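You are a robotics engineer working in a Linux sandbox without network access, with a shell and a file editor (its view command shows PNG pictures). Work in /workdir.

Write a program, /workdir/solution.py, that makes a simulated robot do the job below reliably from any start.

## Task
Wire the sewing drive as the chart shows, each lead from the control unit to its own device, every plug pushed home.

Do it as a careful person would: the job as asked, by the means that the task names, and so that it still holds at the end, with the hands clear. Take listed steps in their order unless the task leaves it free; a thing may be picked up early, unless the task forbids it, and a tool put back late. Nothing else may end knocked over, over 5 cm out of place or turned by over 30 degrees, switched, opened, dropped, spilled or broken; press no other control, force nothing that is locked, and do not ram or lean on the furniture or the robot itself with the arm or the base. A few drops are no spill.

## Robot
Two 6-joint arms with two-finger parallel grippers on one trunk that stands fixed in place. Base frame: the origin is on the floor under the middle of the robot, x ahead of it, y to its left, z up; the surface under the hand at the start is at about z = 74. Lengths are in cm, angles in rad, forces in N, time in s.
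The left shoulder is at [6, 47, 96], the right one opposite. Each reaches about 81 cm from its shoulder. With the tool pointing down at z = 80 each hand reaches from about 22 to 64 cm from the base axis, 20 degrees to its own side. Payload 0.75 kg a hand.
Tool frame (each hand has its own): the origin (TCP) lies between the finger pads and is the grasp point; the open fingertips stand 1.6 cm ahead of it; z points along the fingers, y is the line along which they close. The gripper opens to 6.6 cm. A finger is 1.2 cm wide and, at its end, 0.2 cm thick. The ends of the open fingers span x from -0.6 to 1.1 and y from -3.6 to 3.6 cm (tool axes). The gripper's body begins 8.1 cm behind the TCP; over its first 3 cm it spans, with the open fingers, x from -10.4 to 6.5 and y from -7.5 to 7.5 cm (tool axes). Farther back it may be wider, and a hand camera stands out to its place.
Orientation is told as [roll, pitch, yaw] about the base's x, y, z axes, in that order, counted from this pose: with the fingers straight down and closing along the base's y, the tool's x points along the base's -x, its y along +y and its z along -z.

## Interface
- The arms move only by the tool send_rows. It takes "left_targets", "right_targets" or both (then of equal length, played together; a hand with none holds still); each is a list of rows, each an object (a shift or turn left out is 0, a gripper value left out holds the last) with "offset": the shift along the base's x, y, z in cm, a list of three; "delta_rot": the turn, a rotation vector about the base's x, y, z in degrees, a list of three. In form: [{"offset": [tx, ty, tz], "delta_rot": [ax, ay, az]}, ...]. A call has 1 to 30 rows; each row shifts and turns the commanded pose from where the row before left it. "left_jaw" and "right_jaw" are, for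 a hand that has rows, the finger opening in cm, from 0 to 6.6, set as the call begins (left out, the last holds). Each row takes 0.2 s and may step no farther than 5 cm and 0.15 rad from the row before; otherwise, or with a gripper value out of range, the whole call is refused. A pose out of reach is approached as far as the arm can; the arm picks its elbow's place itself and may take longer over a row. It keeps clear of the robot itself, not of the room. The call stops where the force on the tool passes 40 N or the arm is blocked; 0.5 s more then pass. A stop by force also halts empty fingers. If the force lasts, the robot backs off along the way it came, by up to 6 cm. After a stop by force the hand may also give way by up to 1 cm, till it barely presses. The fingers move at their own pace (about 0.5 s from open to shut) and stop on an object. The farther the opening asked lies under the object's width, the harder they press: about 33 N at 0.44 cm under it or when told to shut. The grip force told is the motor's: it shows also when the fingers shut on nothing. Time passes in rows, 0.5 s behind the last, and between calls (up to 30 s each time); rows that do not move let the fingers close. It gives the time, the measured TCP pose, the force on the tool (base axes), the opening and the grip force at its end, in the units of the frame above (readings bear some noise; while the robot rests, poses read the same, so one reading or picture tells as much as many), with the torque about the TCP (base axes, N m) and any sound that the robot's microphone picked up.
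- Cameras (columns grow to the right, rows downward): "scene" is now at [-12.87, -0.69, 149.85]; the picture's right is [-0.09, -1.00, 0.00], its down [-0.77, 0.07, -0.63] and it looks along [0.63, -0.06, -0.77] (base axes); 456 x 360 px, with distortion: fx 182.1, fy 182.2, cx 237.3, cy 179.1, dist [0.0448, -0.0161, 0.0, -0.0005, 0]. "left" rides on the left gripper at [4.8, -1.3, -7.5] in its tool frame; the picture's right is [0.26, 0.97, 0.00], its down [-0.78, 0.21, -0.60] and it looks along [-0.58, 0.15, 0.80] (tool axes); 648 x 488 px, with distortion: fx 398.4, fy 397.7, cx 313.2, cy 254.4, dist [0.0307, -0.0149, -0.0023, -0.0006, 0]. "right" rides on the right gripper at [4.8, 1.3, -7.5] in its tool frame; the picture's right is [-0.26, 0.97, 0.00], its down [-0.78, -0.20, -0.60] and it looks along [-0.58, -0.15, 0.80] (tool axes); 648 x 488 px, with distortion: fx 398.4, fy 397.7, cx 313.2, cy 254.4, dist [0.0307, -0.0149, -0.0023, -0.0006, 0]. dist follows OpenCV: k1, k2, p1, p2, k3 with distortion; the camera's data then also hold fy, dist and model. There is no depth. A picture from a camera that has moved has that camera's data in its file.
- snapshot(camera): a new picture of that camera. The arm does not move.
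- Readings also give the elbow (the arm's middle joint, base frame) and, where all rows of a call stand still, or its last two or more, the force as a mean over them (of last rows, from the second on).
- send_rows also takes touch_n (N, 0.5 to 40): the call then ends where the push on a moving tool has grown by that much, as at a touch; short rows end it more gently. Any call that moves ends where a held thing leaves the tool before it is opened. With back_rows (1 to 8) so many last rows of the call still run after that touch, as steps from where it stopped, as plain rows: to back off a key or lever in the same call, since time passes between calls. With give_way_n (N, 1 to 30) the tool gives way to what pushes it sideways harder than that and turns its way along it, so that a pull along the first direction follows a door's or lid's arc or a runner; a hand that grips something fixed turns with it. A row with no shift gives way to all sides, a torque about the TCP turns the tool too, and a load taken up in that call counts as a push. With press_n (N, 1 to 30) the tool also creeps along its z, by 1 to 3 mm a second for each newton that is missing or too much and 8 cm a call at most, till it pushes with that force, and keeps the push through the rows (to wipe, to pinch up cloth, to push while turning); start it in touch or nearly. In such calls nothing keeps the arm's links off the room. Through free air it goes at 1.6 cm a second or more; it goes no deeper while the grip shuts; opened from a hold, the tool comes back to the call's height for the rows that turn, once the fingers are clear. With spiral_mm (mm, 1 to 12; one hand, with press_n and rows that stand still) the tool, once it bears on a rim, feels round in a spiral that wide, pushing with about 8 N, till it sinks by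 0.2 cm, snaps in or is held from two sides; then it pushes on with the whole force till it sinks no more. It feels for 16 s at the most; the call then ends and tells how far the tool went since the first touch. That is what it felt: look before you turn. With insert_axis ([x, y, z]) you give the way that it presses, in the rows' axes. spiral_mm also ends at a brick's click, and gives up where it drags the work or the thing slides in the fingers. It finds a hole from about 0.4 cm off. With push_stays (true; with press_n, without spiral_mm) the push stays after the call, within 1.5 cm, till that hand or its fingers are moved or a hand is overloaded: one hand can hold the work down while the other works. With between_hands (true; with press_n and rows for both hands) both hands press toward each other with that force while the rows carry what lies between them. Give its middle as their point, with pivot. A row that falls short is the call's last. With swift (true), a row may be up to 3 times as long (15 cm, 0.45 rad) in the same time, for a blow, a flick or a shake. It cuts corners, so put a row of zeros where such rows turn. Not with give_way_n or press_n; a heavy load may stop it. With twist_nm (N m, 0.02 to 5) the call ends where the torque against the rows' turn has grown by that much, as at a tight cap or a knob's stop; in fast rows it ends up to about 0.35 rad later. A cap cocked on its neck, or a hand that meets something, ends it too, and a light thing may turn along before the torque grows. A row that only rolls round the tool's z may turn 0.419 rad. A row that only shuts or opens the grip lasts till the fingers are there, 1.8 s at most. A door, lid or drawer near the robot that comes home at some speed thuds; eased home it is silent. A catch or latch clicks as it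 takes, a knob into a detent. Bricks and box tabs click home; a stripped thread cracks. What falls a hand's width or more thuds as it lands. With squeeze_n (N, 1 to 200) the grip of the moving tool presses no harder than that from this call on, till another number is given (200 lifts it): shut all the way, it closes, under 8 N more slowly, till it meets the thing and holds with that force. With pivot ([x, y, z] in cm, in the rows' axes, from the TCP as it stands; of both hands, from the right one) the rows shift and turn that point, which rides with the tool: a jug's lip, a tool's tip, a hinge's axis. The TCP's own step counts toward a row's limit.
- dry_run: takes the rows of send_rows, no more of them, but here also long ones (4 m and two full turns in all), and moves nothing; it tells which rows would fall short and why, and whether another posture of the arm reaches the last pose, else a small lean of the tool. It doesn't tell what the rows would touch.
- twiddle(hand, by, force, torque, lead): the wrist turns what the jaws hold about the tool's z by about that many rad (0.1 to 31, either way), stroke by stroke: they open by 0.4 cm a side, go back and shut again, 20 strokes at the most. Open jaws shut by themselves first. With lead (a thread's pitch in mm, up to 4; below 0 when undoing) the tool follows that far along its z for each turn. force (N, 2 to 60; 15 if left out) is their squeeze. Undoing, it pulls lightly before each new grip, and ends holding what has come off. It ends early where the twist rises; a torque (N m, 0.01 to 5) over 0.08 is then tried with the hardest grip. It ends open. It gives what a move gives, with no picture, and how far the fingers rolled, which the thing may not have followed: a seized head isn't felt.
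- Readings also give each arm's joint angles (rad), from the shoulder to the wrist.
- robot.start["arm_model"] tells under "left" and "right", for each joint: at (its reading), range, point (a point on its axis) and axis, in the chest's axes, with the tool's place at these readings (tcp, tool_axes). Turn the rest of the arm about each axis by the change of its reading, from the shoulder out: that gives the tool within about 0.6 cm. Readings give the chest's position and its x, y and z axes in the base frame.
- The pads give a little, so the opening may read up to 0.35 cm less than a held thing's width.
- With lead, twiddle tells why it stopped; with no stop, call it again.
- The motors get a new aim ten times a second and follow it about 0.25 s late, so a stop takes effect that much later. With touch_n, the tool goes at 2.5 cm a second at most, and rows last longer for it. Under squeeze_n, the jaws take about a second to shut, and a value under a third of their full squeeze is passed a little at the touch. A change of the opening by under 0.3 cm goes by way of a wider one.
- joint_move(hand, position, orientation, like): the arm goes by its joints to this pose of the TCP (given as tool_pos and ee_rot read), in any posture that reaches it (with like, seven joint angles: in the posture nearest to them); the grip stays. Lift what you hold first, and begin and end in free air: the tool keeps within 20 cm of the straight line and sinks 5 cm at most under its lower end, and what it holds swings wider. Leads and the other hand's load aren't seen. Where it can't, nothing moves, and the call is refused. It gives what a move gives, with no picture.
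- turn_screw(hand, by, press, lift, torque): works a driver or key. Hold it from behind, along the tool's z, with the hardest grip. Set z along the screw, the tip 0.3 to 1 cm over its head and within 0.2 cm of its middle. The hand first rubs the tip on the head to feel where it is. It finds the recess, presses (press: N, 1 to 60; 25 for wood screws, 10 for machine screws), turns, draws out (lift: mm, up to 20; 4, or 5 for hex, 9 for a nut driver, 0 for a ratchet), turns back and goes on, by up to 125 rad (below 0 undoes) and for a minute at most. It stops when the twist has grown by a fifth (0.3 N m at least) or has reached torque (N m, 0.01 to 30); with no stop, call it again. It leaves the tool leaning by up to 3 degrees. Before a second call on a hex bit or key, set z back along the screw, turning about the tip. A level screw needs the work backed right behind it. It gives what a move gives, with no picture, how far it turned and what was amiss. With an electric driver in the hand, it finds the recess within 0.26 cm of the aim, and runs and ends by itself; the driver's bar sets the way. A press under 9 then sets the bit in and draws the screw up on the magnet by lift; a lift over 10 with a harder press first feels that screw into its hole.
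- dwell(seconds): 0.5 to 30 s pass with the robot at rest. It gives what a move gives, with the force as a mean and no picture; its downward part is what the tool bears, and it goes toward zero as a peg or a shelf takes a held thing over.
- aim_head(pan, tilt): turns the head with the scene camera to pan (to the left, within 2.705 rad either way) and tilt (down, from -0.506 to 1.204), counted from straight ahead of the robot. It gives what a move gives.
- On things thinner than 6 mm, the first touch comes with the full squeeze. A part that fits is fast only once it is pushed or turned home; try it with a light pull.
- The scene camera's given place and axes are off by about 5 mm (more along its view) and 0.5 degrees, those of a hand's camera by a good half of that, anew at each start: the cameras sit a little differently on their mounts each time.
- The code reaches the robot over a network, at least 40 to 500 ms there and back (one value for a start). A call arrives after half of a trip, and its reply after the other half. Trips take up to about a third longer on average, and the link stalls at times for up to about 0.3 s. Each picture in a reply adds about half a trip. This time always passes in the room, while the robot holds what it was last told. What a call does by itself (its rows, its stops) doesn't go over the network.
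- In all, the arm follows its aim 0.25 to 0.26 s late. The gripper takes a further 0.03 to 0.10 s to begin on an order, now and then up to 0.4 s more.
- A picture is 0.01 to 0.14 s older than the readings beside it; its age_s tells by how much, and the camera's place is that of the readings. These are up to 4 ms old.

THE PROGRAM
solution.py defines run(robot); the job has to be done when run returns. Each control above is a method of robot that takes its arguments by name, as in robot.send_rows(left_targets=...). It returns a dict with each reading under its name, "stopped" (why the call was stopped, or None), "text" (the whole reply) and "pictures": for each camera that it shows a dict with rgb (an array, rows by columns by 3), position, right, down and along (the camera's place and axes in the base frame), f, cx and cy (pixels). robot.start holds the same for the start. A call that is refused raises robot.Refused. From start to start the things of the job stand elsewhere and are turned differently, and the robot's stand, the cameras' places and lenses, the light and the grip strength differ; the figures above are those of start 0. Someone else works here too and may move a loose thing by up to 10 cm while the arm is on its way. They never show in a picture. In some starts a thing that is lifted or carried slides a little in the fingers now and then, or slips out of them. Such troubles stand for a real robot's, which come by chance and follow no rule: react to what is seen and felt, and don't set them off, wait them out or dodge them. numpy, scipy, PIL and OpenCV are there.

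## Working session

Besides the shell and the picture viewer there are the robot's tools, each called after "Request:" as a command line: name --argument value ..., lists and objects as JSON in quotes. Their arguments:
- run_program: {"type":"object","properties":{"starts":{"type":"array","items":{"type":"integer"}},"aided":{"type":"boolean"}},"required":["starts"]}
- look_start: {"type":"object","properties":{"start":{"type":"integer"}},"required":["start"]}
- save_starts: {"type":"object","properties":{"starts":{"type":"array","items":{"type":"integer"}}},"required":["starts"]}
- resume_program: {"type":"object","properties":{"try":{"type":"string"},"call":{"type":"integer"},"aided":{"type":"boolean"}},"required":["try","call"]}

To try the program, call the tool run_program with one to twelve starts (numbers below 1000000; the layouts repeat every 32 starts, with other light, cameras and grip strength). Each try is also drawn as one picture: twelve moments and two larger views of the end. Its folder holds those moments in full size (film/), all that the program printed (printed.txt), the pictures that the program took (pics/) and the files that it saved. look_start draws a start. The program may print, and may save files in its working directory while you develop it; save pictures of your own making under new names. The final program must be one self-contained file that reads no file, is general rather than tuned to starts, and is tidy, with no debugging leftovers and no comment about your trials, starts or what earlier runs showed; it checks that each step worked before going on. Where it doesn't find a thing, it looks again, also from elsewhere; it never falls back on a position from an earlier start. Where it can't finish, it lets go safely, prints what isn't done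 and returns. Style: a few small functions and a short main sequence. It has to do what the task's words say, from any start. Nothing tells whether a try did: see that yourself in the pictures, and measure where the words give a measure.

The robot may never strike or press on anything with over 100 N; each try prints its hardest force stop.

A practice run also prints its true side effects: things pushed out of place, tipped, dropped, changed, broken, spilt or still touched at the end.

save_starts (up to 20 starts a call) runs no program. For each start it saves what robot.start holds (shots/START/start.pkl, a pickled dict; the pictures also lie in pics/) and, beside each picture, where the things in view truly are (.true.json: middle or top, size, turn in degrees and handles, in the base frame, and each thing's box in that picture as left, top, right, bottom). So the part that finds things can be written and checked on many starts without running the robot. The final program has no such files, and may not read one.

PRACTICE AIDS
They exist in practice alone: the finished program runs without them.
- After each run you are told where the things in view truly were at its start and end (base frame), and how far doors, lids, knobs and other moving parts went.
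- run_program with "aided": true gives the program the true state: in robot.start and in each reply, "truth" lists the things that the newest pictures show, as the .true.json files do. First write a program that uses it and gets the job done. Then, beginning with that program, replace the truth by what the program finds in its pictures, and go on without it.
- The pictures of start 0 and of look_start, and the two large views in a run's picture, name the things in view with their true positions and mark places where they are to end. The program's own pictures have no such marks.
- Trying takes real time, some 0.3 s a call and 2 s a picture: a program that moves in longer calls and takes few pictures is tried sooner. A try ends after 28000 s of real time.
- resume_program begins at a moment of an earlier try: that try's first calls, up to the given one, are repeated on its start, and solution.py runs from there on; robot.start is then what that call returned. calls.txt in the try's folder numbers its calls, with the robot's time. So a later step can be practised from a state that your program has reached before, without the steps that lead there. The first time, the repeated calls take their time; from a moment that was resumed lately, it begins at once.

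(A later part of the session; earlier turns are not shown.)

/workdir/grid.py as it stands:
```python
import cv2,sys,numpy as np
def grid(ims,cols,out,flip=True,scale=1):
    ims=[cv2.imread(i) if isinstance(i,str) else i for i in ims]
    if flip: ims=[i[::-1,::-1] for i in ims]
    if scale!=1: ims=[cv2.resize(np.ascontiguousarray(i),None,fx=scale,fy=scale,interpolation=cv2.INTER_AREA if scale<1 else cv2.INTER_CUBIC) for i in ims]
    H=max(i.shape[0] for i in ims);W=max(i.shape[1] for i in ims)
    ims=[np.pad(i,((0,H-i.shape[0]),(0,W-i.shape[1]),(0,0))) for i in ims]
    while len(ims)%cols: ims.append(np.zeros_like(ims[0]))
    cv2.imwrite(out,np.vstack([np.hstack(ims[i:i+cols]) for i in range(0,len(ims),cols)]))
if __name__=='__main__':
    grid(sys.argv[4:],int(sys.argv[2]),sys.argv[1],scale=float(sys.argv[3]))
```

```bash
cd /workdir; cat src/ce_plugs.py src/d_arm.py
```

```text
# ---------------------------------------------------------------- plugs

COLOURS = ("yellow", "red", "green", "blue", "white")
# A plug's frame lies in the middle of its body, x toward its tip.
BODY_END = 1.5
Shape = namedtuple("Shape", "half_width half_height tip round body")
Plug = namedtuple("Plug", "colour pose score")


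def rod(*rings, sides=8):
    """Corners of a body along x; each ring is its place and its half width across the flats."""
    angles = (np.arange(sides) + 0.5) * 2 * np.pi / sides
    return np.array([(x, r * np.cos(a), r * np.sin(a)) for x, flats in rings
                     for r in [flats / np.cos(np.pi / sides)] for a in angles])


def rounded_block(half, radius):
    corners = np.array(list(product((-1, 1), repeat=3))) * (np.array(half) - radius)
    bulges = radius * unit(np.array([d for d in product((-1.0, 0.0, 1.0), repeat=3) if any(d)]))
    points = (corners[:, None] + bulges).reshape(-1, 3)
    return points[ConvexHull(points).vertices]


ROUND_BODY = rod((-1.49, 0.7), (-1.45, 0.74), (1.45, 0.74), (1.49, 0.7))
FLAT_BODY = rounded_block((1.495, 0.993, 0.7), 0.2)
BOOT = rod((-BODY_END, 0.425), (-2.47, 0.285), sides=16)
SHAPES = {"jack": Shape(0.75, 0.75, 3.0, True, ROUND_BODY), "barrel": Shape(0.75, 0.75, 0.95, True, ROUND_BODY),
          "flat": Shape(1.0, 0.7, 0.9, False, FLAT_BODY), "square": Shape(1.0, 0.7, 1.3, False, FLAT_BODY)}

CELL = 0.15
TABLE_CORNER = np.array([TABLE_EDGE_X - 6, -75.0])
TABLE_GRID = np.dstack([*np.meshgrid(np.arange(TABLE_CORNER[0], 6, CELL), np.arange(TABLE_CORNER[1], 75, CELL),
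                                     indexing="ij")])
TABLE_GRID = np.dstack([TABLE_GRID, np.full(TABLE_GRID.shape[:2], 0.6)])


def wood_colour(view):
    """The table's colour in this picture, or None where too little of it shows."""
    grid = TABLE_GRID[::6, ::6]
    colours = view.at(view.rgb, grid)[(view.at(view.hidden, grid, 1) < 0.01) & (grid[..., 0] < -1)].astype(float)
    red, green, blue = colours.T
    colours = colours[(red > 1.1 * green) & (red < 1.6 * green) & (blue > 0.4 * green) & (blue < 0.85 * green)]
    return np.median(colours, axis=0) if len(colours) > 100 else None


def colour_shares(rgb, wood):
    """How surely each pixel has each lead's colour, judged against the table's colour."""
    red, green, blue = np.moveaxis((cv2.GaussianBlur(rgb.astype(np.float32), (0, 0), 0.8) + 3) / np.float32(wood + 3), -1, 0)
    u, v = np.log(red / green), np.log(blue / green)
    lit = ramp(np.maximum(np.maximum(red, green), 0.7 * blue), 0.22, 0.32)
    return {"yellow": lit * ramp(-v, 0.22, 0.42) * ramp(np.abs(u + 0.04), 0.3, 0.2),
            "red": lit * ramp(u, 0.16, 0.34),
            "green": lit * ramp(-u - 0.66 * v, 0.18, 0.34) * ramp(-u, 0.2, 0.35),
            "blue": lit * ramp(v, 0.52, 0.66),
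            "white": ramp(v, 0.17, 0.28) * ramp(v, 0.62, 0.52) * ramp(np.abs(u + 0.66 * v), 0.2, 0.12)
            * ramp(blue, 0.9, 1.2)}


def shadow(corners, eye):
    """The outline that a convex body covers on the table's grid, seen from eye."""
    flat = eye[:2] + (corners[:, :2] - eye[:2]) * (eye[2] - TABLE_GRID[0, 0, 2]) / (eye[2] - corners[:, 2:])
    return cv2.convexHull(flat.astype(np.float32))[:, 0]


def plug_template(shape, lying, eye, half=26):
    """Weights round a plug that lies like this: positive on it, negative next to it."""
    def mask(corners):
        image = np.zeros((2 * half + 1, 2 * half + 1), np.uint8)
        outline_ = (shadow(apply(lying, corners), eye) - lying[:2, 3]) / CELL + half
        return cv2.fillConvexPoly(image, np.round(16 * outline_[:, ::-1]).astype(np.int32), 1, shift=4)
    body, boot = mask(shape.body * 0.95), mask(BOOT * [1, 0.8, 0.8])
    cable = mask(rod((-2.4, 0.3), (-3.4, 0.6)))
    ring = cv2.dilate(body | boot, cv2.getStructuringElement(cv2.MORPH_ELLIPSE, (7, 7)))
    weights = np.where(body, 1, np.where(boot, 2, -1.0 * ring * (1 - cable))).astype(np.float32)
    return weights / np.abs(weights).sum()


def match_plug(signal, cell, shape, eye, reach=10, half=26):
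    """The best way for a plug to lie near this cell of the table's grid, and its score."""
    patch = cv2.getRectSubPix(signal, (2 * (reach + half) + 1,) * 2, (float(cell[1]), float(cell[0])))
    postures = [(0, shape.half_height, 0)] + ([] if shape.round else [(np.pi / 2, shape.half_width, 0.06)])
    best = (-1, None)
    for (roll, height, doubt), yaw in product(postures, np.arange(36) * np.pi / 18):
        lying = pose(TABLE_GRID[cell] * [1, 1, 0] + height * Z, turn(yaw * Z) @ turn(roll * X))
        scores = cv2.matchTemplate(patch, plug_template(shape, lying, eye, half), cv2.TM_CCORR) - doubt
        if scores.max() > best[0]:
            off = CELL * (np.array(np.unravel_index(scores.argmax(), scores.shape)) - reach)
            best = (scores.max(), shifted(lying, (*off, 0)))
    return best


def detect_plugs(share, known, colour, shape, eye):
    """Plugs in one colour's share of the table's grid."""
    signal = ((2 * share - 1) * known).astype(np.float32)
    thickness = cv2.distanceTransform(cv2.morphologyEx((signal > 0).astype(np.uint8), cv2.MORPH_CLOSE, np.ones((2, 2))),
                                      cv2.DIST_L2, 5) * CELL
    thickness[thickness > 2] = 0
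    plugs = []
    for _ in range(6):
        cell = np.unravel_index(thickness.argmax(), thickness.shape)
        if thickness[cell] < 0.5:
            break
        score, lying = match_plug(signal, cell, shape, eye)
        cv2.circle(thickness, (int(cell[1]), int(cell[0])), 7, 0, -1)
        if score > 0.45 and all(np.linalg.norm(lying[:3, 3] - p.pose[:3, 3]) > 1.3 for p in plugs):
            plugs.append(Plug(colour, lying, score))
            covered = np.round((shadow(apply(lying, shape.body), eye) - TABLE_CORNER) / CELL).astype(np.int32)[:, ::-1]
            cv2.fillConvexPoly(thickness, covered, 0)
            cv2.fillConvexPoly(signal, covered, 0)
    return plugs


def silhouette(corners, eye):
    """Edge points round a convex body as seen from eye."""
    ahead = unit(corners.mean(0) - eye)
    across = unit(np.cross(ahead, np.eye(3)[np.abs(ahead).argmin()]))
    rays = corners - eye
    flat = np.c_[rays @ across, rays @ np.cross(ahead, across)] / (rays @ ahead)[:, None]
    rim = corners[cv2.convexHull(np.float32(1000 * flat), returnPoints=False)[:, 0]]
    rows = []
    for a, b in zip(rim, np.roll(rim, 1, axis=0)):
        count = int(np.linalg.norm(b - a) / 0.1)
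        for s in (np.arange(count) + 0.5) / max(count, 1):
            place = a + s * (b - a)
            rows.append(np.r_[place, unit(b - a), unit(corners.mean(0) - place), 0.01])
    return np.array(rows).reshape(-1, 10)


def behind(planes, points, eye):
    """Whether the ray from eye to each point meets the convex body with these faces."""
    start, speed = planes[:, :3] @ eye + planes[:, 3], (points - eye) @ planes[:, :3].T
    meets = -start / np.where(np.abs(speed) < 1e-9, 1e-9, speed)
    return np.where(speed < 0, meets, 0).max(1) < np.minimum(np.where(speed >= 0, meets, 9).min(1), 0.995)


def plug_edges(view, shape, camera):
    """A plug's outline in its own frame, less what the fingers hide."""
    eye = camera[:3, 3]
    body, boot = silhouette(shape.body, eye), silhouette(BOOT, eye)
    body = body[~behind(BOOT_FACES, eye + 2 * (body[:, :3] - eye), eye)]
    boot = boot[~behind(ConvexHull(1.05 * shape.body).equations, eye + 2 * (boot[:, :3] - eye), eye) & (np.abs(boot[:, 3]) > 0.5)]
    edges = np.r_[body, boot]
    in_tool = view.mount @ inverse(camera)
    for side, faces in product((1, -1), FINGER_FACES):
        points = apply(in_tool, np.r_[[eye], edges[:, :3]]) * [1, side, 1] - (view.opening / 2 + 0.08) * Y
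        edges = edges[~behind(faces, points[1:], points[0])]
    return edges


BOOT_FACES = ConvexHull(rod((-BODY_END, 0.5), (-4, 0.4))).equations
FINGER_FACES = [ConvexHull(part).equations for part in FINGER]


def fit_plug(view, colour, shape, expected, spread, tries=((0,) * 6,)):
    """The plug's pose on the bench from its outline, with the share of that outline that was seen.

    spread tells how far the pose may be off and tries where else to start, both in the plug's axes.
    """
    inward = slopes_of(cv2.GaussianBlur(view.shares[colour], (0, 0), 2))
    contrast = np.sqrt((slopes_of(cv2.GaussianBlur(view.rgb.astype(np.float32), (0, 0), 0.9)) ** 2).sum((2, 3)))
    steepness = np.hypot(inward[..., 0], inward[..., 1])
    slopes = np.dstack([inward * (contrast * ramp(steepness, 0.03, 0.08) / (steepness + 1e-6))[..., None], view.slopes[..., 2]])
    camera = inverse(expected) @ view.camera
    lever = np.eye(6)
    lever[:3, 3:] = np.cross(np.eye(3), camera[:3, 3]).T
    stiffness = np.linalg.inv(lever @ np.diag(np.square(spread)) @ lever.T)
    bare = copy(view)
    bare.hidden = np.zeros_like(view.hidden)
    pixel = view.f / np.linalg.norm(camera[:3, 3])
    gates = [max(1.2, pixel * g) for g in (0.3, 0.2, 0.14, 0.1, 0.06, 0.04, 0.03, 0.03)]
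    fits = [fit_edges(bare, inverse(nudged(np.eye(4), np.array(start, float))) @ camera, lambda c: plug_edges(view, shape, c),
                      slopes, camera, stiffness, gates) for start in tries]
    camera, _, match = max(fits, key=lambda fit: fit[2].sum() * fit[2].mean())
    return Plug(colour, view.camera @ inverse(camera), match.mean())


# ---------------------------------------------------------------- arms

ALONG_FOREARM = np.array([[0, 0, -1], [0, 1, 0], [1, 0, 0]], float)   # wrist axes in the tool frame
# Expected errors: the six joints' zeros, the arm's base on the bench, the camera on the hand.
ERROR_SIZES = np.array([0.03, 0.01, 0.01, 0.06, 0.04, 0.06] + [3, 8, 0.4, 0.008, 0.008, 0.03]
                       + [0.25, 0.25, 0.45, 0.005, 0.005, 0.005])
# How far each joint's command has to swing before a joint that turns back moves again.
DEAD_BANDS = np.array([0.005, 0.029, 0.013, 0.005, 0.009, 0.005])
JOINT_STIFFNESS = np.array([10000, 17500, 17500, 3500, 5500, 2000])   # N cm / rad
BENCH_GUESS = np.array([50.0, -2.0, 74.0])   # in the robot's frame; only aims the first look
OPEN = 6.6


def camera_of(picture):
    axes = np.array([picture["right"], picture["down"], picture["along"]], float).T
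    return pose(picture["position"], Rotation.from_matrix(axes).as_matrix())


class Arm:
    """One arm, calibrated against the bench from its own pictures as it works.

    Its joints are: waist, rise of the upper arm, bend of the elbow and the wrist's roll, bend and twist.
    """

    def __init__(self, robot, name):
        self.robot, self.name, self.side = robot, name, 1 if name == "left" else -1
        model = robot.start["arm_model"][name]
        shoulder, elbow, wrist = np.array(model["point"])[[1, 3, 5]]
        self.shoulder = shoulder + robot.start["chest position"]
        self.upper, self.fore, self.hand = np.linalg.norm([elbow - shoulder, wrist - elbow, model["tcp"] - wrist], axis=1)
        self.read(robot.start)
        self.command = self.forward(self.q)
        self.plain_mount = inverse(self.command) @ camera_of(robot.start["pictures"][name])
        self.bench_guess = BENCH_GUESS.copy()
        self.errors, self.spread = np.zeros(18), np.diag(ERROR_SIZES ** 2)
        self.sightings = []
        self.way, self.lead = np.zeros(6), np.zeros(6)
        self.wood = None

    def forward(self, q, with_axes=False):
        """The tool's pose in the robot's frame as the robot itself reckons it."""
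        waist = turn(q[0] * Z)
        elbow = self.shoulder + self.upper * (waist @ turn(-q[1] * Y))[:, 0]
        forearm = waist @ turn((q[2] - q[1]) * Y)
        wrist = elbow + self.fore * forearm[:, 0]
        rolled = forearm @ turn(q[3] * X)
        hand = rolled @ turn(q[4] * Y) @ turn(q[5] * X)
        T = pose(wrist + self.hand * hand[:, 0], hand @ ALONG_FOREARM.T)
        if not with_axes:
            return T
        return (T, np.array([self.shoulder, self.shoulder, elbow, wrist, wrist, wrist]),
                np.array([Z, -waist[:, 1], waist[:, 1], forearm[:, 0], rolled[:, 1], hand[:, 0]]))

    def backward(self, T):
        w = T[:3, 3] - self.hand * T[:3, 2] - self.shoulder
        bend = np.arccos(np.clip((w @ w - self.upper ** 2 - self.fore ** 2) / (2 * self.upper * self.fore), -1, 1))
        rise = np.arctan2(w[2], np.hypot(*w[:2])) + np.arctan2(self.fore * np.sin(bend), self.upper + self.fore * np.cos(bend))
        waist = np.arctan2(w[1], w[0])
        W = (turn(waist * Z) @ turn((bend - rise) * Y)).T @ T[:3, :3] @ ALONG_FOREARM
        return np.array([waist, rise, bend, np.arctan2(W[1, 0], -W[2, 0]),
                         np.arccos(np.clip(W[0, 0], -1, 1)), np.arctan2(W[0, 1], W[0, 2])])

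    def base(self):
        """The robot's frame in the bench frame, as this arm's pictures have it."""
        return nudged(pose(self.shoulder - self.bench_guess), self.errors[6:12]) @ pose(-self.shoulder)

    def mount(self):
        return self.plain_mount @ nudged(np.eye(4), self.errors[12:])

    def tool(self, q=None):
        return self.base() @ self.forward((self.q if q is None else q) + self.errors[:6])

    def joints_for(self, T):
        q = self.backward(inverse(self.base()) @ T) - self.errors[:6]
        q[5] = wrap(q[5])
        return q

    def room(self, T):
        """How far, in rad, the joints stay from their limits at this pose."""
        q = self.joints_for(T)
        return min(q[1] - 0.1, q[2] - 0.55, 2.7 - q[2], 2.2 - abs(q[3]), q[4] - 0.2, 2.18 - q[4], 3.1 - abs(q[5]))

    def camera_model(self, q):
        """The camera's pose at these joints, and how each of the errors moves it."""
        base = self.base()
        T, points, axes = self.forward(q + self.errors[:6], True)
        camera = base @ T @ self.mount()
        points, axes = apply(base, points), axes @ base[:3, :3].T
        J = np.zeros((6, 18))
        J[:, :6] = np.c_[np.cross(axes, camera[:3, 3] - points), axes].T
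        J[:, 6:12] = np.eye(6)
        J[:3, 9:12] = np.cross(np.eye(3), camera[:3, 3] - points[0]).T
        J[:3, 12:15] = J[3:, 15:] = camera[:3, :3]
        return camera, J

    def calibrate(self):
        """Fits the errors to all sightings of the bench; those near the present posture count most."""
        for round_ in range(4):
            A, b = np.diag(ERROR_SIZES ** -2.0), -self.errors / ERROR_SIZES ** 2
            for q, seen, information in self.sightings:
                camera, J = self.camera_model(q)
                far = min(np.linalg.norm((q - self.q) * [2, 2, 1, 0.5, 0.5, 0.5]), 1.5)
                noise = np.diag([0.015 + 0.04 * far] * 3 + [0.001 + 0.001 * far] * 3) ** 2
                W, miss = np.linalg.solve(np.eye(6) + information @ noise, information), gap(seen, camera)
                if round_ > 1:
                    W = W / (1 + miss @ W @ miss / 12)
                A, b = A + J.T @ W @ J, b + J.T @ W @ miss
            self.errors = self.errors + np.linalg.solve(A, b)
        self.spread = np.linalg.inv(A)

    def read(self, reply):
        axes = Rotation.from_euler("xyz", reply[self.name + "_ee_rot"]).as_matrix() @ DOWN
        self.q = self.backward(pose(reply[self.name + "_tool_pos"], axes))
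        self.opening = reply[self.name + "_width"]
        self.force = np.array(reply[self.name + "_wrist_force"], float)
        self.reply = reply

    def look(self, learn=True):
        """Takes a picture; what it shows of the bench improves the calibration."""
        picture = self.robot.snapshot(camera=self.name)["pictures"][self.name]
        self.q = self.backward(camera_of(picture) @ inverse(self.plain_mount))
        camera, J = self.camera_model(self.q)
        view = View(picture, camera, self.mount(), self.opening, 4 if len(self.sightings) > 4 else 10)
        sighting = locate_camera(view, J @ self.spread @ J.T) if learn else None
        if sighting:
            self.sightings.append((self.q, *sighting))
            self.calibrate()
            view.camera = self.camera_model(self.q)[0]
        view.located = sighting is not None
        wood = wood_colour(view)
        self.wood = self.wood if wood is None else wood
        view.shares = None if self.wood is None else colour_shares(view.rgb, self.wood)
        return view

    def send(self, commands, **options):
        """Plays these commanded poses as rows; returns why the robot stopped short, if it did."""
        rows = []
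        for T in commands:
            step, self.command = gap(T, self.command), T
            parts = int(max(np.linalg.norm(step[:3]) / 4.9, np.linalg.norm(step[3:]) / 0.145)) + 1
            rows += [{"offset": (step[:3] / parts).tolist(), "delta_rot": np.degrees(step[3:] / parts).tolist()}] * parts
        for first in range(0, len(rows), 30):
            self.read(self.robot.send_rows(**{self.name + "_targets": rows[first:first + 30]}, **options))
            stopped = self.reply["stopped"] or ("out of reach" in self.reply["text"] and "out of reach")
            if stopped:
                self.command, self.way, self.lead = self.forward(self.q), np.zeros(6), np.zeros(6)
                return stopped
        return None

    def grip(self, opening):
        self.send([self.command] * 3, **{self.name + "_jaw": float(opening)})

    def follow(self, path, learning=1.0):
        """Moves the tool through these poses; each joint's command leads it by its friction."""
        commands, q = [], self.q if learning == 1 else self.wanted
        for T in path:
            self.wanted = self.joints_for(T)
            moving = np.abs(self.wanted - q) > 0.002
            way = np.where(moving, np.sign(self.wanted - q), self.way)
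            self.lead, self.way = self.lead + (way - self.way) * DEAD_BANDS / 2, way
            q = np.where(moving, self.wanted, q)
            commands.append(self.forward(self.wanted + self.lead))
        stopped = self.send(commands)
        if stopped:
            raise Trouble(f"the {self.name} arm was {stopped}")
        self.lead = self.lead + learning * np.clip(wrap(self.wanted - self.q), -0.03, 0.03)

    def go(self, goal, stride=1.5):
        self.follow(line(self.tool(), goal, stride))

    def glide(self, start, goal, stride):
        """Moves along a line in short steps, making up for the error after each."""
        for T in line(start, goal, stride):
            self.follow([T], learning=0.45)

    def swing(self, start, goal, stride):
        """Poses from start to goal with the joints turning evenly and the height changing evenly."""
        first, last = self.joints_for(start), self.joints_for(goal)
        count = int(max(np.linalg.norm(goal[:3, 3] - start[:3, 3]), 25 * np.abs(last - first).max()) / stride) + 1
        shares = np.arange(1, count + 1) / count
        poses = [self.tool(first + s * (last - first)) for s in shares]
        return [shifted(T, (s * goal[2, 3] + (1 - s) * start[2, 3] - T[2, 3]) * Z) for s, T in zip(shares, poses)]

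    def push(self, goal, force):
        """Aims at goal and bears on along the bench's x with about this force; the joints are not alike in stiffness."""
        q = self.joints_for(goal)
        T, points, axes = self.forward(q, True)
        torques = np.cross(axes, apply(T, (0, 0, 1.3)) - points) @ self.base()[0, :3] * force
        return self.send([self.forward(q + self.lead + torques / JOINT_STIFFNESS)])

    def relax(self):
        self.lead, self.way = self.lead - self.way * DEAD_BANDS / 2, np.zeros(6)
        self.send([self.forward(self.q + self.lead)])
```

```bash
cd /workdir; cat src/e_table.py src/f_plan.py
```

```text
# ---------------------------------------------------------------- what lies on the table

class Lead:
    """A lead, the sockets that it belongs in (by their y), and the poses of its plugs that are home."""

    def __init__(self, colour, circuit):
        self.colour, self.circuit, self.shape = colour, circuit, SHAPES[circuit.kind]
        self.home = {}

    def empty_sockets(self):
        return [y for y in (self.circuit.unit_y, self.circuit.device.y) if y not in self.home]

    def place_name(self, y):
        return f"{self.circuit.name} socket of the " + ("control unit" if y == self.circuit.unit_y else "device")


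def home_pose(y, roll=0.0):
    return pose((-BODY_END, y, SOCKET_Z), turn(roll * X))


def upright(plug):
    """The frame at a plug with its x along the plug and its z straight up."""
    return pose(plug[:3, 3], turn(np.arctan2(plug[1, 0], plug[0, 0]) * Z))


def on_its_side(plug, shape):
    return not shape.round and abs(plug[2, 1]) > 0.7


def whole(shape):
    """Corners of a plug's parts: its body, its boot and its tip."""
    return [shape.body, BOOT, rod((BODY_END, 0.35), (BODY_END + shape.tip, 0.35))]


def cells_of(points):
    return np.round((points[..., :2] - TABLE_CORNER) / CELL).astype(np.int32)[..., ::-1]


class Table:
    """The loose plugs and the cables on the table, as the newest pictures have them."""

    def __init__(self, leads):
        self.leads = leads
        self.cables = np.zeros(TABLE_GRID.shape[:2], np.float32)
        self.plugs, self.fresh = [], []

    def forget(self, plug):
        self.plugs = [p for p in self.plugs if p is not plug]

    def update(self, view):
        eye, camera = view.camera[:3, 3], inverse(view.camera)
        for lead in self.leads.values():
            for home in lead.home.values():
                view.hide(apply(camera @ home, np.r_[lead.shape.body, BOOT]), 3)
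        rays = eye - TABLE_GRID
        known = (view.at(view.hidden, TABLE_GRID, 1) < 0.01) & (TABLE_GRID[..., 0] < -0.4)
        known &= np.hypot(rays[..., 0], rays[..., 1]) < 1.5 * rays[..., 2]
        shares = {colour: view.at(view.shares[colour], TABLE_GRID) for colour in COLOURS}
        shares["white"] *= (TABLE_GRID[..., 0] > TABLE_EDGE_X + 0.8) & (np.abs(TABLE_GRID[..., 1]) < 60)
        anything = np.max(list(shares.values()), axis=0)
        for colour, lead in self.leads.items():
            found = detect_plugs(shares[colour], known & (anything < shares[colour] + 0.5), colour, lead.shape, eye)
            self.merge(lead, found if lead.empty_sockets() else [], known)
            for plug, part in product(found, (1.08 * lead.shape.body, BOOT)):
                cv2.fillConvexPoly(shares[colour], cells_of(shadow(apply(plug.pose, part), eye)), 0)
        self.cables[known] = (np.max(list(shares.values()), axis=0) > 0.6)[known]

    def merge(self, lead, found, known):
        """Takes a picture's plugs of one lead in place of those that it should have shown."""
        def in_sight(plug):
            columns, rows = cells_of(apply(plug.pose, 1.3 * lead.shape.body)).T
            return known[np.clip(rows, 0, len(known) - 1), np.clip(columns, 0, known.shape[1] - 1)].all()

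        def is_fresh(plug):
            return any(plug is p for p in self.fresh)

        old = [p for p in self.plugs if p.colour == lead.colour
               and (not in_sight(p) or (is_fresh(p) and any(apart(p.pose, f.pose) < 1.5 for f in found)))]
        self.fresh += found
        kept = []
        for plug in sorted(found + old, key=lambda p: -p.score - 0.25 * is_fresh(p)):
            if all(apart(plug.pose, p.pose) > 1.5 for p in kept):
                kept.append(plug)
        self.plugs = [p for p in self.plugs if p.colour != lead.colour] + kept[:len(lead.empty_sockets())]

    def crowd(self, but):
        """Maps of the cables and of the loose plugs other than this one."""
        plugs = np.zeros_like(self.cables)
        for plug in self.plugs:
            for part in whole(self.leads[plug.colour].shape) if plug is not but else ():
                cv2.fillConvexPoly(plugs, cv2.convexHull(cells_of(apply(plug.pose, part))), 1)
        return self.cables, plugs


def covered(image, frame, along, across):
    """The marked area of a map in two strips, on either side of a frame's x axis."""
    xs, ys = np.arange(*along, CELL), np.arange(*across, CELL)
    points = np.dstack([*np.meshgrid(xs, np.r_[ys, -ys]), np.zeros((2 * len(ys), len(xs)))])
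    return View.sample(image, cells_of(apply(frame, points))).sum() * CELL ** 2


# ---------------------------------------------------------------- choosing what to do

# hold is the tool's pose in the plug's frame. A job ends in a socket or at a spot on the table.
Grasp = namedtuple("Grasp", "cost arm plug hold along pitch backward")
Job = namedtuple("Job", "cost grasp socket spot")
PITCHES = np.radians([-30, -15, 0, 10, 20, 28, 35, 40])
ALONGS = {-0.1: 0.0, -0.55: 0.3, 0.35: 0.3, -0.95: 1.0, 0.9: 1.5, -2.0: 3.0}   # places of the pinch, with their cost
FINGER_GAP = 0.55
CABLE_LENGTH = 42.0


def clearance(tool, opening, leads, load=np.zeros((0, 3))):
    """The least distance of the hand and its load from what stands on the bench and from plugs that are home."""
    finger = FINGER_POINTS + opening / 2 * Y
    body = apply(tool, HAND)
    points = np.r_[body, apply(tool, np.r_[finger, finger * [1, -1, 1], load])]
    seated = [((-3.6, y - lead.shape.half_width, SOCKET_Z - 0.7), (0, y + lead.shape.half_width, SOCKET_Z + 0.7))
              for lead in leads.values() for y in lead.home]
    low, high = np.moveaxis(np.array(FIXTURES + seated, float), 1, 0)
    near = points[points[:, 0] > -6, None]
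    outside = np.maximum(np.maximum(low - near, near - high), 0)
    return min(np.sqrt((outside ** 2).sum(-1).min(initial=4.0)), body[:, 2].min() - 1.2, points[:, 2].min() + 0.4)


def pinch(along, pitch, backward, axis_height, tip_height=0.17):
    """The tool's pose in a level plug's frame, its fingers reaching down past the plug's axis."""
    height = tip_height + 1.65 * np.cos(pitch) + 0.62 * abs(np.sin(pitch)) - axis_height
    return pose(along * X) @ tool_pose((height * np.tan(pitch) * (1 if backward else -1), 0, height), np.pi * backward, pitch)


def standing(plug, shape):
    """A lying plug's half width and the height of its axis."""
    return (shape.half_height, shape.half_width) if on_its_side(plug, shape) else (shape.half_width, shape.half_height)


def ways_to_grasp(arm, plug, table, failed):
    shape = table.leads[plug.colour].shape
    half, height = standing(plug.pose, shape)
    frame, (cables, others) = upright(plug.pose), table.crowd(plug)
    for pitch, backward in product(PITCHES, (False, True)):
        room = arm.room(frame @ pinch(0, pitch, backward, height))
        for along, cost in ALONGS.items() if room > 0.04 else ():
            tool = frame @ pinch(along, pitch, backward, height)
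            if clearance(tool, 2 * (half + FINGER_GAP), table.leads) < 0.35:
                continue
            lean = 2.2 * np.sin(pitch) * (1 if backward else -1)
            beside = (half + 0.15 if along > -BODY_END else 0.55, half + FINGER_GAP + 0.5)
            cost += 6 * covered(cables, frame, (along - 0.85, along + 0.85), beside)
            cost += 12 * covered(others, frame, (along - 0.8 + min(lean, 0), along + 0.8 + max(lean, 0)), beside)
            cost += 4 * ramp(room, 0.3, 0) + 0.6 * abs(pitch - 0.35) + 6 * ramp(plug.score, 0.7, 0.45)
            cost += sum(1 + 2 * (g.along == along) + (g.pitch == pitch) + (g.arm is arm)
                        for g in failed if apart(g.plug.pose, plug.pose) < 1.5)
            yield Grasp(cost, arm, plug, inverse(plug.pose) @ tool, along, pitch, backward)


def way_into(arm, lead, y, hold, leads):
    """The cost of seating a plug that is held like this, and the plug's pose at home; None if it can't be done."""
    ways = []
    for roll in np.radians([0, -12, 12, -22, 22, -32, 32] if lead.shape.round else [0]):
        tool = home_pose(y, roll) @ hold
        room = min(arm.room(shifted(tool, by)) for by in ((0, 0, 0), (-lead.shape.tip - 4.5, 0, 0), (-3, 0, 4)))
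        if room > 0.04 and min(clearance(shifted(tool, up * Z), 2 * lead.shape.half_width + 0.6, leads) for up in (0, 3)) > 0.25:
            ways.append((4 * ramp(room, 0.4, 0) + abs(roll), roll))
    return (min(ways)[0], home_pose(y, min(ways)[1])) if ways else None


def dragging(place, plug, table):
    """How far the lead's other end would be pulled along with this plug at that place."""
    ends = [p.pose for p in table.plugs if p.colour == plug.colour and p is not plug]
    ends += [home @ pose(-2.5 * X) for home in table.leads[plug.colour].home.values()]
    return max([0.0] + [apart(place, end) - CABLE_LENGTH + 4 for end in ends])


class Planner:
    """Finds the cheapest next job: a plug straight into a socket, or else to a better spot on the table."""

    def __init__(self, arms, table):
        self.arms, self.table, self.failed = arms, table, []

    def next_job(self):
        self.entries = {}
        jobs, awkward = [], []
        for plug in self.table.plugs:
            grasps = [g for arm in self.arms for g in ways_to_grasp(arm, plug, self.table, self.failed)]
            jobs += self.direct_jobs(grasps)
            awkward.append(sorted(grasps, key=lambda g: g.cost))
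        for grasps in sorted(filter(None, awkward), key=lambda grasps: grasps[0].cost):
            if grasps[0].cost + 7 < min([job.cost for job in jobs], default=np.inf):
                jobs += self.staging_jobs(grasps)
        return min(jobs, key=lambda job: job.cost, default=None)

    def entry(self, arm, lead, y, along, pitch):
        key = (arm.name, y, along, pitch)
        if key not in self.entries:
            self.entries[key] = way_into(arm, lead, y, pinch(along, pitch, False, lead.shape.half_height), self.table.leads)
        return self.entries[key]

    def direct_jobs(self, grasps):
        for g in grasps:
            lead = self.table.leads[g.plug.colour]
            if g.backward or g.pitch < 0 or not -1 < g.along < 0.5 or on_its_side(g.plug.pose, lead.shape):
                continue
            for y in lead.empty_sockets():
                entry = self.entry(g.arm, lead, y, g.along, g.pitch)
                if entry:
                    yield Job(g.cost + entry[0] + 0.3 * dragging(entry[1], g.plug, self.table), g, y, None)

    def free_spots(self, plug):
        """Level poses on the table from which this plug could go straight into a socket, with their cost."""
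        lead = self.table.leads[plug.colour]
        crowd = cv2.dilate(np.maximum(*self.table.crowd(plug)), np.ones((3, 3), np.uint8))
        takers = [(arm, pitch, entry[0] + 0.3 * dragging(entry[1], plug, self.table))
                  for arm, y, pitch in product(self.arms, lead.empty_sockets(), PITCHES[2:])
                  for entry in [self.entry(arm, lead, y, -0.1, pitch)] if entry]
        middle = self.arms[0].base()[1, 3]
        spots = []
        for x, y, yaw in product(np.arange(-22, -8, 1.5), middle + np.arange(-24, 24.1, 2), np.arange(12) * np.pi / 6):
            spot = pose((x, y, lead.shape.half_height), turn(yaw * Z))
            cost = 1.5 * covered(crowd, spot, (-2.2, 2 + lead.shape.tip), (0, 1)) + covered(crowd, spot, (-1.8, 1.8), (1, 2.6))
            cost += dragging(spot, plug, self.table) + 0.03 * apart(spot, plug.pose) + self.unease(spot, plug)
            spots.append((cost, spot))
        for cost, spot in sorted(spots, key=lambda s: s[0]):
            rooms = [(extra, arm.room(spot @ pinch(-0.1, pitch, False, 0.7))) for arm, pitch, extra in takers]
            costs = [extra + 4 * ramp(room, 0.4, 0.1) for extra, room in rooms if room > 0.15]
            if costs:
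                yield cost, cost + min(costs), spot

    def unease(self, spot, plug):
        """A plug stays where it is put if it points away from its lead's other end."""
        ends = [p.pose for p in self.table.plugs if p.colour == plug.colour and p is not plug]
        ends += [home @ pose(-12 * X) for home in self.table.leads[plug.colour].home.values()]
        return sum(1.5 * (1 - spot[:3, 0] @ unit(spot[:3, 3] - end[:3, 3])) for end in ends[:1])

    def staging_jobs(self, grasps):
        plug, best = grasps[0].plug, []
        shape = self.table.leads[plug.colour].shape
        choice = list({(g.arm.name, g.pitch, g.backward): g for g in reversed(grasps)}.values())
        for least, cost, spot in self.free_spots(plug):
            if best and grasps[0].cost + 7 + least > best[0].cost:
                break
            for g, placed in product(choice, set_down(spot, plug.pose, shape)):
                if not best or g.cost + 7 + cost < best[0].cost:
                    tool = placed @ g.hold
                    if g.arm.room(tool) > 0.08 and clearance(tool, 3, self.table.leads) > 0.35:
                        best = [Job(g.cost + 7 + cost, g, None, placed)]
        return best


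def set_down(spot, plug, shape):
    """Poses in which to let a plug go at a spot; one that lay on its side is let go leaning, to fall flat."""
    if not on_its_side(plug, shape):
        return [spot @ inverse(upright(plug)) @ plug]
    return [shifted(spot, 1.2 * Z) @ pose(axes=turn(lean * X)) @ inverse(upright(plug)) @ plug for lean in (0.75, -0.75)]
```

```bash
cd /workdir; cat src/g_work.py; cat devtools.py devrun.py shots.py
```

```text
# ---------------------------------------------------------------- the work

# Poses for first looks at the drive, for the left arm: x, y, z and yaw, pitch, roll in degrees.
FIRST_LOOKS = [(-23, 12, 17, -28, 8, 0), (-25, 10, 21, -15, 20, 0), (-13, 13, 9, -25, 20, 0),
               (-16, 17, 14, 40, 10, 10), (-10, 30, 9, 0, 5, -10), (-16, 38, 16, -55, 0, 0)]
CARRY_HEIGHT = 8.0
SLIDES = [(x, 0, z, 0, pitch, 0) for x, z, pitch in
          [(0.6, 0, 0), (-0.6, 0, 0), (0, -0.5, 0), (0, 0.5, 0), (0, 0, 0.3), (0, 0, -0.3), (-1.2, 0, 0), (1.2, 0, 0)]]
# Shifts along y and z with which a socket is tried.
AIMS = [(0, 0), (0, 0), (0, 0.17), (0, -0.17), (0.17, 0), (-0.17, 0), (0, 0.33), (0, -0.33)]


class Workplace:
    def __init__(self, robot):
        self.arms = [Arm(robot, name) for name in ("left", "right")]
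        self.leads, self.parked = {}, set()
        self.table = Table(self.leads)
        self.planner = Planner(self.arms, self.table)
        self.chart_votes = np.zeros((len(CIRCUITS), len(COLOURS)))

    # ---- getting about

    def travel(self, arm, goal, load=np.zeros((0, 3)), stride=4.0):
        """Takes the hand to goal: up, across and down, by the first route that is clear."""
        for other in self.arms:
            if other is not arm:
                self.park(other)
        self.parked.discard(arm)
        self.route(arm, goal, load, stride)

    def route(self, arm, goal, load=np.zeros((0, 3)), stride=4.0):
        start, routes = arm.tool(), []
        floor = min(0.8, *[clearance(T, arm.opening, self.leads, load) for T in (start, goal)]) - 0.15
        for back, height in product((0, 5, 10), (CARRY_HEIGHT, CARRY_HEIGHT + 3, CARRY_HEIGHT + 8)):
            up, over = [shifted(T, max(0, height - T[2, 3]) * Z) for T in (start, goal)]
            away, back_in = [shifted(T, -min(back, max(0, T[0, 3] + 22)) * X) for T in (up, over)]
            path = line(start, up, 2) + line(up, away, stride) + arm.swing(away, back_in, stride)
            path += line(back_in, over, stride) + line(over, goal, 2)
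            path = [T for T, before in zip(path, [start] + path) if np.abs(gap(T, before)).max() > 1e-3] or [goal]
            worst = min(min(clearance(T, arm.opening, self.leads, load) - floor, 3 * (arm.room(T) + 0.05)) for T in path)
            routes.append((worst, path))
            if worst > 0:
                break
        arm.follow(max(routes, key=lambda r: r[0])[1])

    def park(self, arm):
        if arm not in self.parked:
            self.route(arm, tool_pose((-22, arm.base()[1, 3] + 44 * arm.side, 22)))
            self.parked.add(arm)

    # ---- looking

    def get_bearings(self, arm):
        """Calibrates an arm on the drive and the chart, and reads the chart on the way."""
        for x, y, z, yaw, pitch, roll in FIRST_LOOKS * 2:
            if len(arm.sightings) >= len(FIRST_LOOKS):
                return
            goal = tool_pose((x, y * arm.side, z), *np.radians([yaw * arm.side, pitch, roll * arm.side]))
            if not arm.sightings:
                goal[:3, 3] = min(x, -22), goal[1, 3], max(z, 17)
            while arm.room(goal) < 0.1 and abs(goal[1, 3]) < 45:
                goal = shifted(goal, (-0.5, 2 * arm.side, 0))
            self.travel(arm, goal)
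            view = arm.look()
            if view.located and view.shares:
                self.read_chart(view)
        if len(arm.sightings) < 3:
            raise Trouble(f"the {arm.name} camera does not find the drive")

    def read_chart(self, view):
        points = apply(CHART, [[(0, u + du, v + dv) for u, du, dv in product(CHART_PLUGS, (-0.6, 0, 0.6), (-0.3, 0.3))]
                               for v in CHART_ROWS])
        shown = view.at(view.hidden, points, 1) < 0.01
        self.chart_votes += np.array([(view.at(view.shares[c], points) * shown).sum(1) for c in COLOURS]).T

    def assign_leads(self):
        rows, columns = linear_sum_assignment(-self.chart_votes)
        if (self.chart_votes[rows, columns] > 3).sum() < len(CIRCUITS) - 1:
            raise Trouble("the chart cannot be read")
        self.leads.update({COLOURS[c]: Lead(COLOURS[c], CIRCUITS[r]) for r, c in zip(rows, columns)})

    def look_at_table(self, place, height=21.0, yaw=0.0):
        """Looks down on a place with the arm on its side, from as steep as that arm can."""
        arm = self.arms[int(place[1] < self.arms[0].base()[1, 3])]
        for pitch, aside in sorted(product(np.radians([-22, -12, 0, 12]), (0, 4, 8, 14)), key=lambda o: o[0] + 0.04 * o[1]):
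            goal = tool_pose((0, 0, height), yaw, pitch)
            camera = goal @ arm.mount()
            ray = camera[:3, 2] - 0.12 * camera[:3, 1]
            goal = shifted(goal, np.r_[place[:2], 0] - camera[:3, 3] + ray * camera[2, 3] / ray[2] + aside * arm.side * Y)
            if arm.room(goal) > 0.05 and clearance(goal, OPEN, self.leads) > 1:
                break
        else:
            return
        self.travel(arm, goal)
        if arm.opening < OPEN - 0.3:
            arm.grip(OPEN)
        self.table.update(arm.look())

    def missing(self):
        return [lead for lead in self.leads.values()
                if sum(p.colour == lead.colour for p in self.table.plugs) < len(lead.empty_sockets())]

    def survey(self, near, thorough=False):
        """Looks over the table, from near outward, till all loose plugs are accounted for."""
        middle = self.arms[0].base()[1, 3]
        stations = [((-13, middle + y), 21, 0) for y in (-44, -27, -9, 9, 27, 44)]
        closer = [((x, middle + y), 13, yaw) for y in np.arange(-48, 49, 12) for x, yaw in ((-7, 0), (-21, 0.6 * np.sign(y)))]
        for places in [stations] + [closer] * thorough:
            for place, height, yaw in sorted(places, key=lambda s: np.linalg.norm(np.subtract(s[0], near[:2]))):
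                if not self.missing():
                    return
                self.look_at_table(place, height, yaw)

    def choose_job(self):
        """The next job, for a plug that has been seen since anything was last moved."""
        for _ in range(8):
            job = self.planner.next_job()
            if job is None:
                self.table.plugs = []
                self.survey(np.zeros(2), thorough=True)
                job = self.planner.next_job()
            plug = job and job.grasp.plug
            if job is None or any(plug is p for p in self.table.fresh):
                return job
            self.look_at_table(plug.pose[:3, 3], 18)
            self.table.forget(plug)
            self.survey(plug.pose[:3, 3])
        return job

    # ---- handling

    def pick_up(self, grasp):
        """Takes the plug; returns the tool's pose in its frame."""
        arm, plug, shape = grasp.arm, grasp.plug, self.leads[grasp.plug.colour].shape
        half, height = standing(plug.pose, shape)
        self.travel(arm, shifted(plug.pose @ grasp.hold, 6 * Z))
        arm.send([arm.command], **{arm.name + "_jaw": 2 * (half + FINGER_GAP)})
        arm.go(shifted(plug.pose @ grasp.hold, 2.6 * Z))
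        seen = fit_plug(arm.look(), plug.colour, shape, plug.pose, (0.4, 0.4, 0.12, 0.08, 0.05, 0.15),
                        [(0,) * 6, (0.6, 0, 0, 0, 0, 0), (-0.6, 0, 0, 0, 0, 0)])
        note('hover fit', seen.score, gap(seen.pose, plug.pose) * [1, 1, 1, 57, 57, 57], truth_gap(seen))
        if seen.score < 0.35:
            raise Trouble(f"the {plug.colour} plug is no longer where it was seen")
        frame = upright(seen.pose)
        frame[2, 3] = max(height, frame[2, 3] - 0.15)
        goal = frame @ pinch(grasp.along, grasp.pitch, grasp.backward, height)
        arm.go(shifted(goal, 1.3 * Z))
        arm.glide(shifted(goal, 1.3 * Z), goal, 0.45)
        miss = gap(arm.tool(), goal)
        arm.grip(0)
        note('down', miss * [1, 1, 1, 57, 57, 57], 'width', arm.opening)
        width = 2 * half if grasp.along > -BODY_END else 0.75
        if not -0.4 < arm.opening - width < 0.2:
            raise Trouble(f"the fingers did not close on the {plug.colour} plug alone")
        hold = inverse(frame) @ arm.tool()
        hold = nudged(hold, -gap(hold, inverse(frame) @ goal) * [0, 1, 0, 1, 0, 1])
        return inverse(plug.pose) @ upright(plug.pose) @ hold

    def check_hold(self, arm, lead, hold):
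        """Sees how the plug sits between the fingers now."""
        view, expected = arm.look(), arm.tool() @ inverse(hold)
        seen = fit_plug(view, lead.colour, lead.shape, expected, (0.15, 0.06, 0.1, 0.02, 0.05, 0.02))
        if seen.score < 0.7 or apart(seen.pose, expected) > 0.25:
            slid = fit_plug(view, lead.colour, lead.shape, expected, (0.8, 0.06, 0.6, 0.02, 0.3, 0.02), [(0,) * 6] + SLIDES)
            seen = slid if slid.score > seen.score + 0.05 else seen
        note('hold fit', view.located, seen.score, gap(inverse(expected) @ seen.pose, np.eye(4)) * [1, 1, 1, 57, 57, 57], truth_gap(seen), arm.opening)
        if seen.score < 0.3:
            raise Trouble(f"the {lead.colour} plug is not seen between the fingers")
        return inverse(seen.pose) @ arm.tool()

    def carry(self, arm, lead, hold, place):
        self.travel(arm, place @ hold, apply(inverse(hold), np.concatenate(whole(lead.shape))), 2.5)

    def let_go(self, arm):
        """Opens just enough, then draws the fingers away along themselves and upward."""
        arm.grip(min(OPEN, arm.opening + 1.0))
        tool = arm.tool()
        arm.go(shifted(tool, 1.5 * Z - 3 * tool[:3, 2]), 1.0)

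    def put_down(self, arm, lead, hold, spot):
        self.carry(arm, lead, hold, shifted(spot, 3 * Z))
        hold = self.check_hold(arm, lead, hold)
        lowest = max(0, 0.15 - apply(spot @ hold, FINGER[0][:2])[:, 2].min())
        goal = shifted(spot, (0.1 + lowest) * Z) @ hold
        arm.go(shifted(goal, 0.6 * Z))
        arm.glide(shifted(goal, 0.6 * Z), goal, 0.6)
        self.let_go(arm)

    def seat(self, arm, lead, y, hold):
        """Brings the held plug to its socket and pushes it home."""
        def before(home, distance):
            return shifted(home, -(lead.shape.tip + distance) * X)

        def entry():
            way = way_into(arm, lead, y, hold, self.leads)
            if way is None:
                raise Trouble(f"the {lead.colour} plug sits too awkwardly in the fingers")
            return way[1]

        home = entry()
        self.carry(arm, lead, hold, shifted(before(home, 4.5), 3 * Z))
        hold = self.check_hold(arm, lead, hold)
        for dy, dz in AIMS:
            home = shifted(entry(), (0, dy, dz))
            arm.go(before(home, 4.2) @ hold)
            arm.go(before(home, 2.2) @ hold, 0.7)
            start = before(home, 2.2) @ hold
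            hold = self.check_hold(arm, lead, hold)
            arm.follow([before(home, 1.7) @ hold], learning=0.7)
            arm.glide(before(home, 1.7) @ hold, before(home, 0.2) @ hold, 0.3)
            note('at rim', gap(arm.tool() @ inverse(hold), before(home, 0.2)) * [1, 1, 1, 57, 57, 57], 'room', arm.room(arm.tool()), arm.force)
            if self.push_home(arm, lead, home, hold):
                return home
            arm.go(before(home, 1.5) @ hold, 0.7)
        raise Trouble(f"the {lead.colour} plug does not go into the {lead.place_name(y)}")

    def push_home(self, arm, lead, home, hold):
        """Pushes straight in, harder only while the plug rests; true once it has snapped in."""
        def to_go():
            return home[0, 3] - (arm.tool() @ inverse(hold))[0, 3]

        force, snapped = 1.0, False
        while not snapped and force < (6 if to_go() > lead.shape.tip - 0.2 else 17):
            left = to_go()
            stopped = arm.push(shifted(home, -max(left - 0.55, -0.1) * X) @ hold, force)
            snapped = "snap" in arm.reply["text"]
            note('  push', force, gap(arm.tool() @ inverse(hold), home) * [1, 1, 1, 57, 57, 57], arm.force, stopped, snapped)
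            if stopped:
                break
            force += 2 * (left - to_go() < 0.15 or to_go() < -0.1)
        arm.relax()
        return snapped

    def is_home(self, view, lead, home):
        seen = fit_plug(view, lead.colour, lead.shape, home, (0.4, 0.08, 0.08, 0.3 if lead.shape.round else 0.05, 0.05, 0.05))
        note('home fit', lead.colour, seen.score, gap(seen.pose, home) * [1, 1, 1, 57, 57, 57])
        return seen.score > 0.35 and seen.pose[0, 3] > home[0, 3] - 0.3

    def do(self, job):
        arm, lead = job.grasp.arm, self.leads[job.grasp.plug.colour]
        note('JOB', arm.name, lead.colour, 'cost %.1f grasp %.1f' % (job.cost, job.grasp.cost), job.grasp.along, 'pitch %d' % np.degrees(job.grasp.pitch), job.grasp.backward, 'from', brief(job.grasp.plug.pose), 'to', job.socket if job.spot is None else brief(job.spot))
        self.table.forget(job.grasp.plug)
        self.table.fresh = []
        hold = self.pick_up(job.grasp)
        if job.socket is None:
            self.put_down(arm, lead, hold, job.spot)
            self.look_at_table(job.spot[:3, 3], 18)
            return
        home = self.seat(arm, lead, job.socket, hold)
        self.let_go(arm)
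        if not self.is_home(arm.look(), lead, home):
            raise Trouble(f"the {lead.colour} plug did not stay in the {lead.place_name(job.socket)}")
        lead.home[job.socket] = home
        note('HOME', lead.colour, job.socket)

    def free_hand(self, arm):
        """After trouble: lays down what the hand may hold, and lifts the hand away."""
        arm.relax()
        if 0.3 < arm.opening < 2.6 and arm.reply[arm.name + "_grip_force"] > 5 and arm.tool()[2, 3] > 3:
            low = arm.tool()
            low[:3, 3] = np.clip(low[0, 3], -20, -9), low[1, 3], 2.4
            self.route(arm, low, stride=2.5)
        self.let_go(arm)

    def undone(self):
        return [f"the {lead.colour} lead is not in the {lead.place_name(y)}"
                for lead in self.leads.values() for y in lead.empty_sockets()]


def wire_all(place):
    for _ in range(40):
        if not place.undone():
            return
        place.survey(place.arms[0].tool()[:3, 3])
        job = place.choose_job()
        if job is None:
            return
        try:
            place.do(job)
        except Trouble as trouble:
            print(trouble)
            note('TROUBLE', trouble)
            place.planner.failed.append(job.grasp)
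            place.free_hand(job.grasp.arm)


def run(robot):
    place = Workplace(robot)
    for arm in place.arms:
        place.get_bearings(arm)
    place.assign_leads()
    wire_all(place)
    for arm in place.arms:
        place.park(arm)
    print("\n".join(place.undone()) or "all plugs are home")
import sys,pickle,numpy as np,cv2,time
np.set_printoptions(precision=2,suppress=True,linewidth=220)
def load_lib(parts='abcdefgh'):
    import glob,types
    m=types.ModuleType('lib');sys.modules['lib']=m
    src=''.join(open(f).read() for f in sorted(glob.glob('/workdir/src/*.py')) if f.split('/')[-1][0] in parts)
    open('/tmp/lib_all.py','w').write(src)
    exec(compile(src,'/tmp/lib_all.py','exec'),m.__dict__);return m
class Spy:
    """records calls and the newest truth"""
    def __init__(s,robot,n=0): s.r=robot;s.start=robot.start;s.Refused=robot.Refused;s.n=n;s.truth=robot.start.get('truth');s.pic=None
    def __getattr__(s,k):
        if k.startswith('__'): raise AttributeError(k)
        def f(**a):
            s.n+=1;r=getattr(s.r,k)(**a)
            if r.get('truth'): s.truth=r['truth']
            if r.get('pictures'): s.pic=list(r['pictures'].values())[0]
            return r
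        return f
    def __reduce__(s): return (int,(s.n,))
_out=None
def log(*a):
    global _out
    if _out is None: _out=open('out.txt','w')
    print(*a,file=_out,flush=True)
def true_plugs(truth,o,name):
    out=[]
    for t in truth or []:
        if t['name']==name+' plug': out.append((np.array(t['centre'])-o,np.radians(t['yaw']+90),t['tilt']))
    return out
shots=[]
def install(L,robot):
    import atexit
    def look(a,tag='',name=None):
        c0=a.camera_model(a.q)[0];v=a.look()
        log(robot.n,a.name,'LOOK',tag,v.located,'room %.2f'%a.room(a.tool()),'jump',L.gap(v.camera,c0)*[1,1,1,57,57,57],[ (t['centre'],t['yaw'],t['tilt']) for t in robot.truth or [] if t['name']==str(name)+' plug'])
        shots.append(dict(name=a.name,pic=robot.pic,camera=v.camera,mount=a.mount(),tool=a.tool(),opening=a.opening,truth=robot.truth,tag=tag,q=a.q))
        pickle.dump(shots,open('shots.pkl','wb'));return v
    def st(a,goal,tag=''):
        log(robot.n,tag,'t',a.reply['t'],'miss',L.gap(a.tool(),goal)*[1,1,1,57,57,57],'lead',L.gap(a.command,a.forward(a.q))[:3],'F',a.force,'w',a.opening,a.reply['stopped'],[l for l in a.reply['text'].split('\n') if not l.startswith(('left','right','chest','t:'))])
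    return look,st
"""dev wrapper: logging, shots, checkpoints"""
from devtools import *
import devtools,os,traceback
ORIG={0:(48,-7),1:(48,3),2:(53,3),4:(53,8)}
def make(robot,n=0):
    L=load_lib();robot=Spy(robot,n);t0=time.time();st={'o':None,'arm':None}
    L.note=lambda *a: log(robot.n,*[('%.2f'%x if isinstance(x,(float,np.floating)) else x) for x in a])
    L.brief=lambda T:'(%.1f %.1f %.1f yaw %d)'%(*T[:3,3],np.degrees(np.arctan2(T[1,0],T[0,0])))
    def origin():
        for t in robot.truth or []:
            if t['name']=='wiring chart': st['o']=(np.array(t['centre']),np.radians(t['yaw']+90))
        if st['o'] is None: return None
        c,y=st['o'];return L.pose(c*[1,1,0]+74*L.Z,L.turn(y*L.Z))@L.pose((-17.4,4.5,0))
    def truth_gap(p):
        B=origin()
        if B is None: return ''
        tip={'yellow':3,'green':3,'white':.95,'red':.9,'blue':1.3}[p.colour]
        c=[L.inverse(B)@L.pose(t['centre'],L.turn(np.radians(t['yaw']+90)*L.Z)@L.turn(np.radians(t['tilt']-90)*L.Y))@L.pose(((1-tip)/2,0,0)) for t in robot.truth if t['name']==p.colour+' plug']
        if not c: return 'no truth'
        T=min(c,key=lambda T:L.apart(T,p.pose));D=L.inverse(T)@p.pose
        return 'vs truth %s pitch %.1f yaw %.1f'%(D[:3,3],-np.degrees(D[2,0]),np.degrees(D[1,0]))
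    L.truth_gap=truth_gap
    look=L.Arm.look;os.makedirs('shots',exist_ok=True)
    def look2(a,*k,**kw):
        c0=a.camera_model(a.q)[0];v=look(a,*k,**kw);origin()
        log(robot.n,'   look',a.name,v.located,L.brief(a.tool()),'jump',(L.gap(v.camera,c0)*[1,1,1,57,57,57]),'rt %d'%(time.time()-t0))
        pickle.dump(dict(n=robot.n,name=a.name,pic={**robot.pic,'rgb':cv2.imencode('.png',robot.pic['rgb'])[1]},camera=v.camera,mount=a.mount(),tool=a.tool(),opening=a.opening,truth=robot.truth,q=a.q,wood=a.wood,bench=origin()),open('shots/%04d.pkl'%robot.n,'wb'))
        return v
    L.Arm.look=look2
    choose=L.Workplace.choose_job
    def choose2(p):
        pickle.dump(p,open('ck_%d.pkl'%robot.n,'wb'));log(robot.n,'CHECKPOINT')
        j=choose(p);log(robot.n,'   plugs',[(q.colour[0],L.brief(q.pose),round(float(q.score),2)) for q in p.table.plugs]);return j
    L.Workplace.choose_job=choose2
    return L,robot
def run(robot):
    L,robot=make(robot)
    try: L.run(robot)
    except Exception: log(traceback.format_exc());raise
def resume(robot,run_,n):
    L,robot=make(robot,n)
    p=pickle.load(open('/workdir/runs/%s/ck_%d.pkl'%(run_,n),'rb'))
    for a in p.arms: a.robot=robot
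    return L,robot,p
"""shots.py run 'sel' cols scale : sel = list of call numbers or lo-hi"""
from devtools import *
from grid import grid
import glob,os
def folder(r): return sorted(glob.glob('/workdir/runs/*/'),key=os.path.getmtime)[-1] if r=='.' else glob.glob('/workdir/runs/'+r+'*/')[0]
def shot(d,n):
    s=pickle.load(open(d+'shots/%04d.pkl'%n,'rb'));s['pic']['rgb']=cv2.imdecode(s['pic']['rgb'],1);return s
def numbers(d,sel):
    al=[int(os.path.basename(f)[:4]) for f in sorted(glob.glob(d+'shots/*.pkl'))];out=[]
    for p in sel.split(','):
        lo,hi=(p.split('-')*2)[:2];out+=[n for n in al if int(lo)<=n<=int(hi)]
    return out
if __name__=='__main__':
    d=folder(sys.argv[1]);ims=[]
    for n in numbers(d,sys.argv[2]):
        s=shot(d,n);im=s['pic']['rgb'][::-1,::-1,::-1].copy();cv2.putText(im,'%d %s'%(n,s['name'][0]),(5,35),0,1.2,(255,255,0),2);ims.append(im)
    grid(ims,int(sys.argv[3]),'/workdir/v/a.png',flip=False,scale=float(sys.argv[4]))
```

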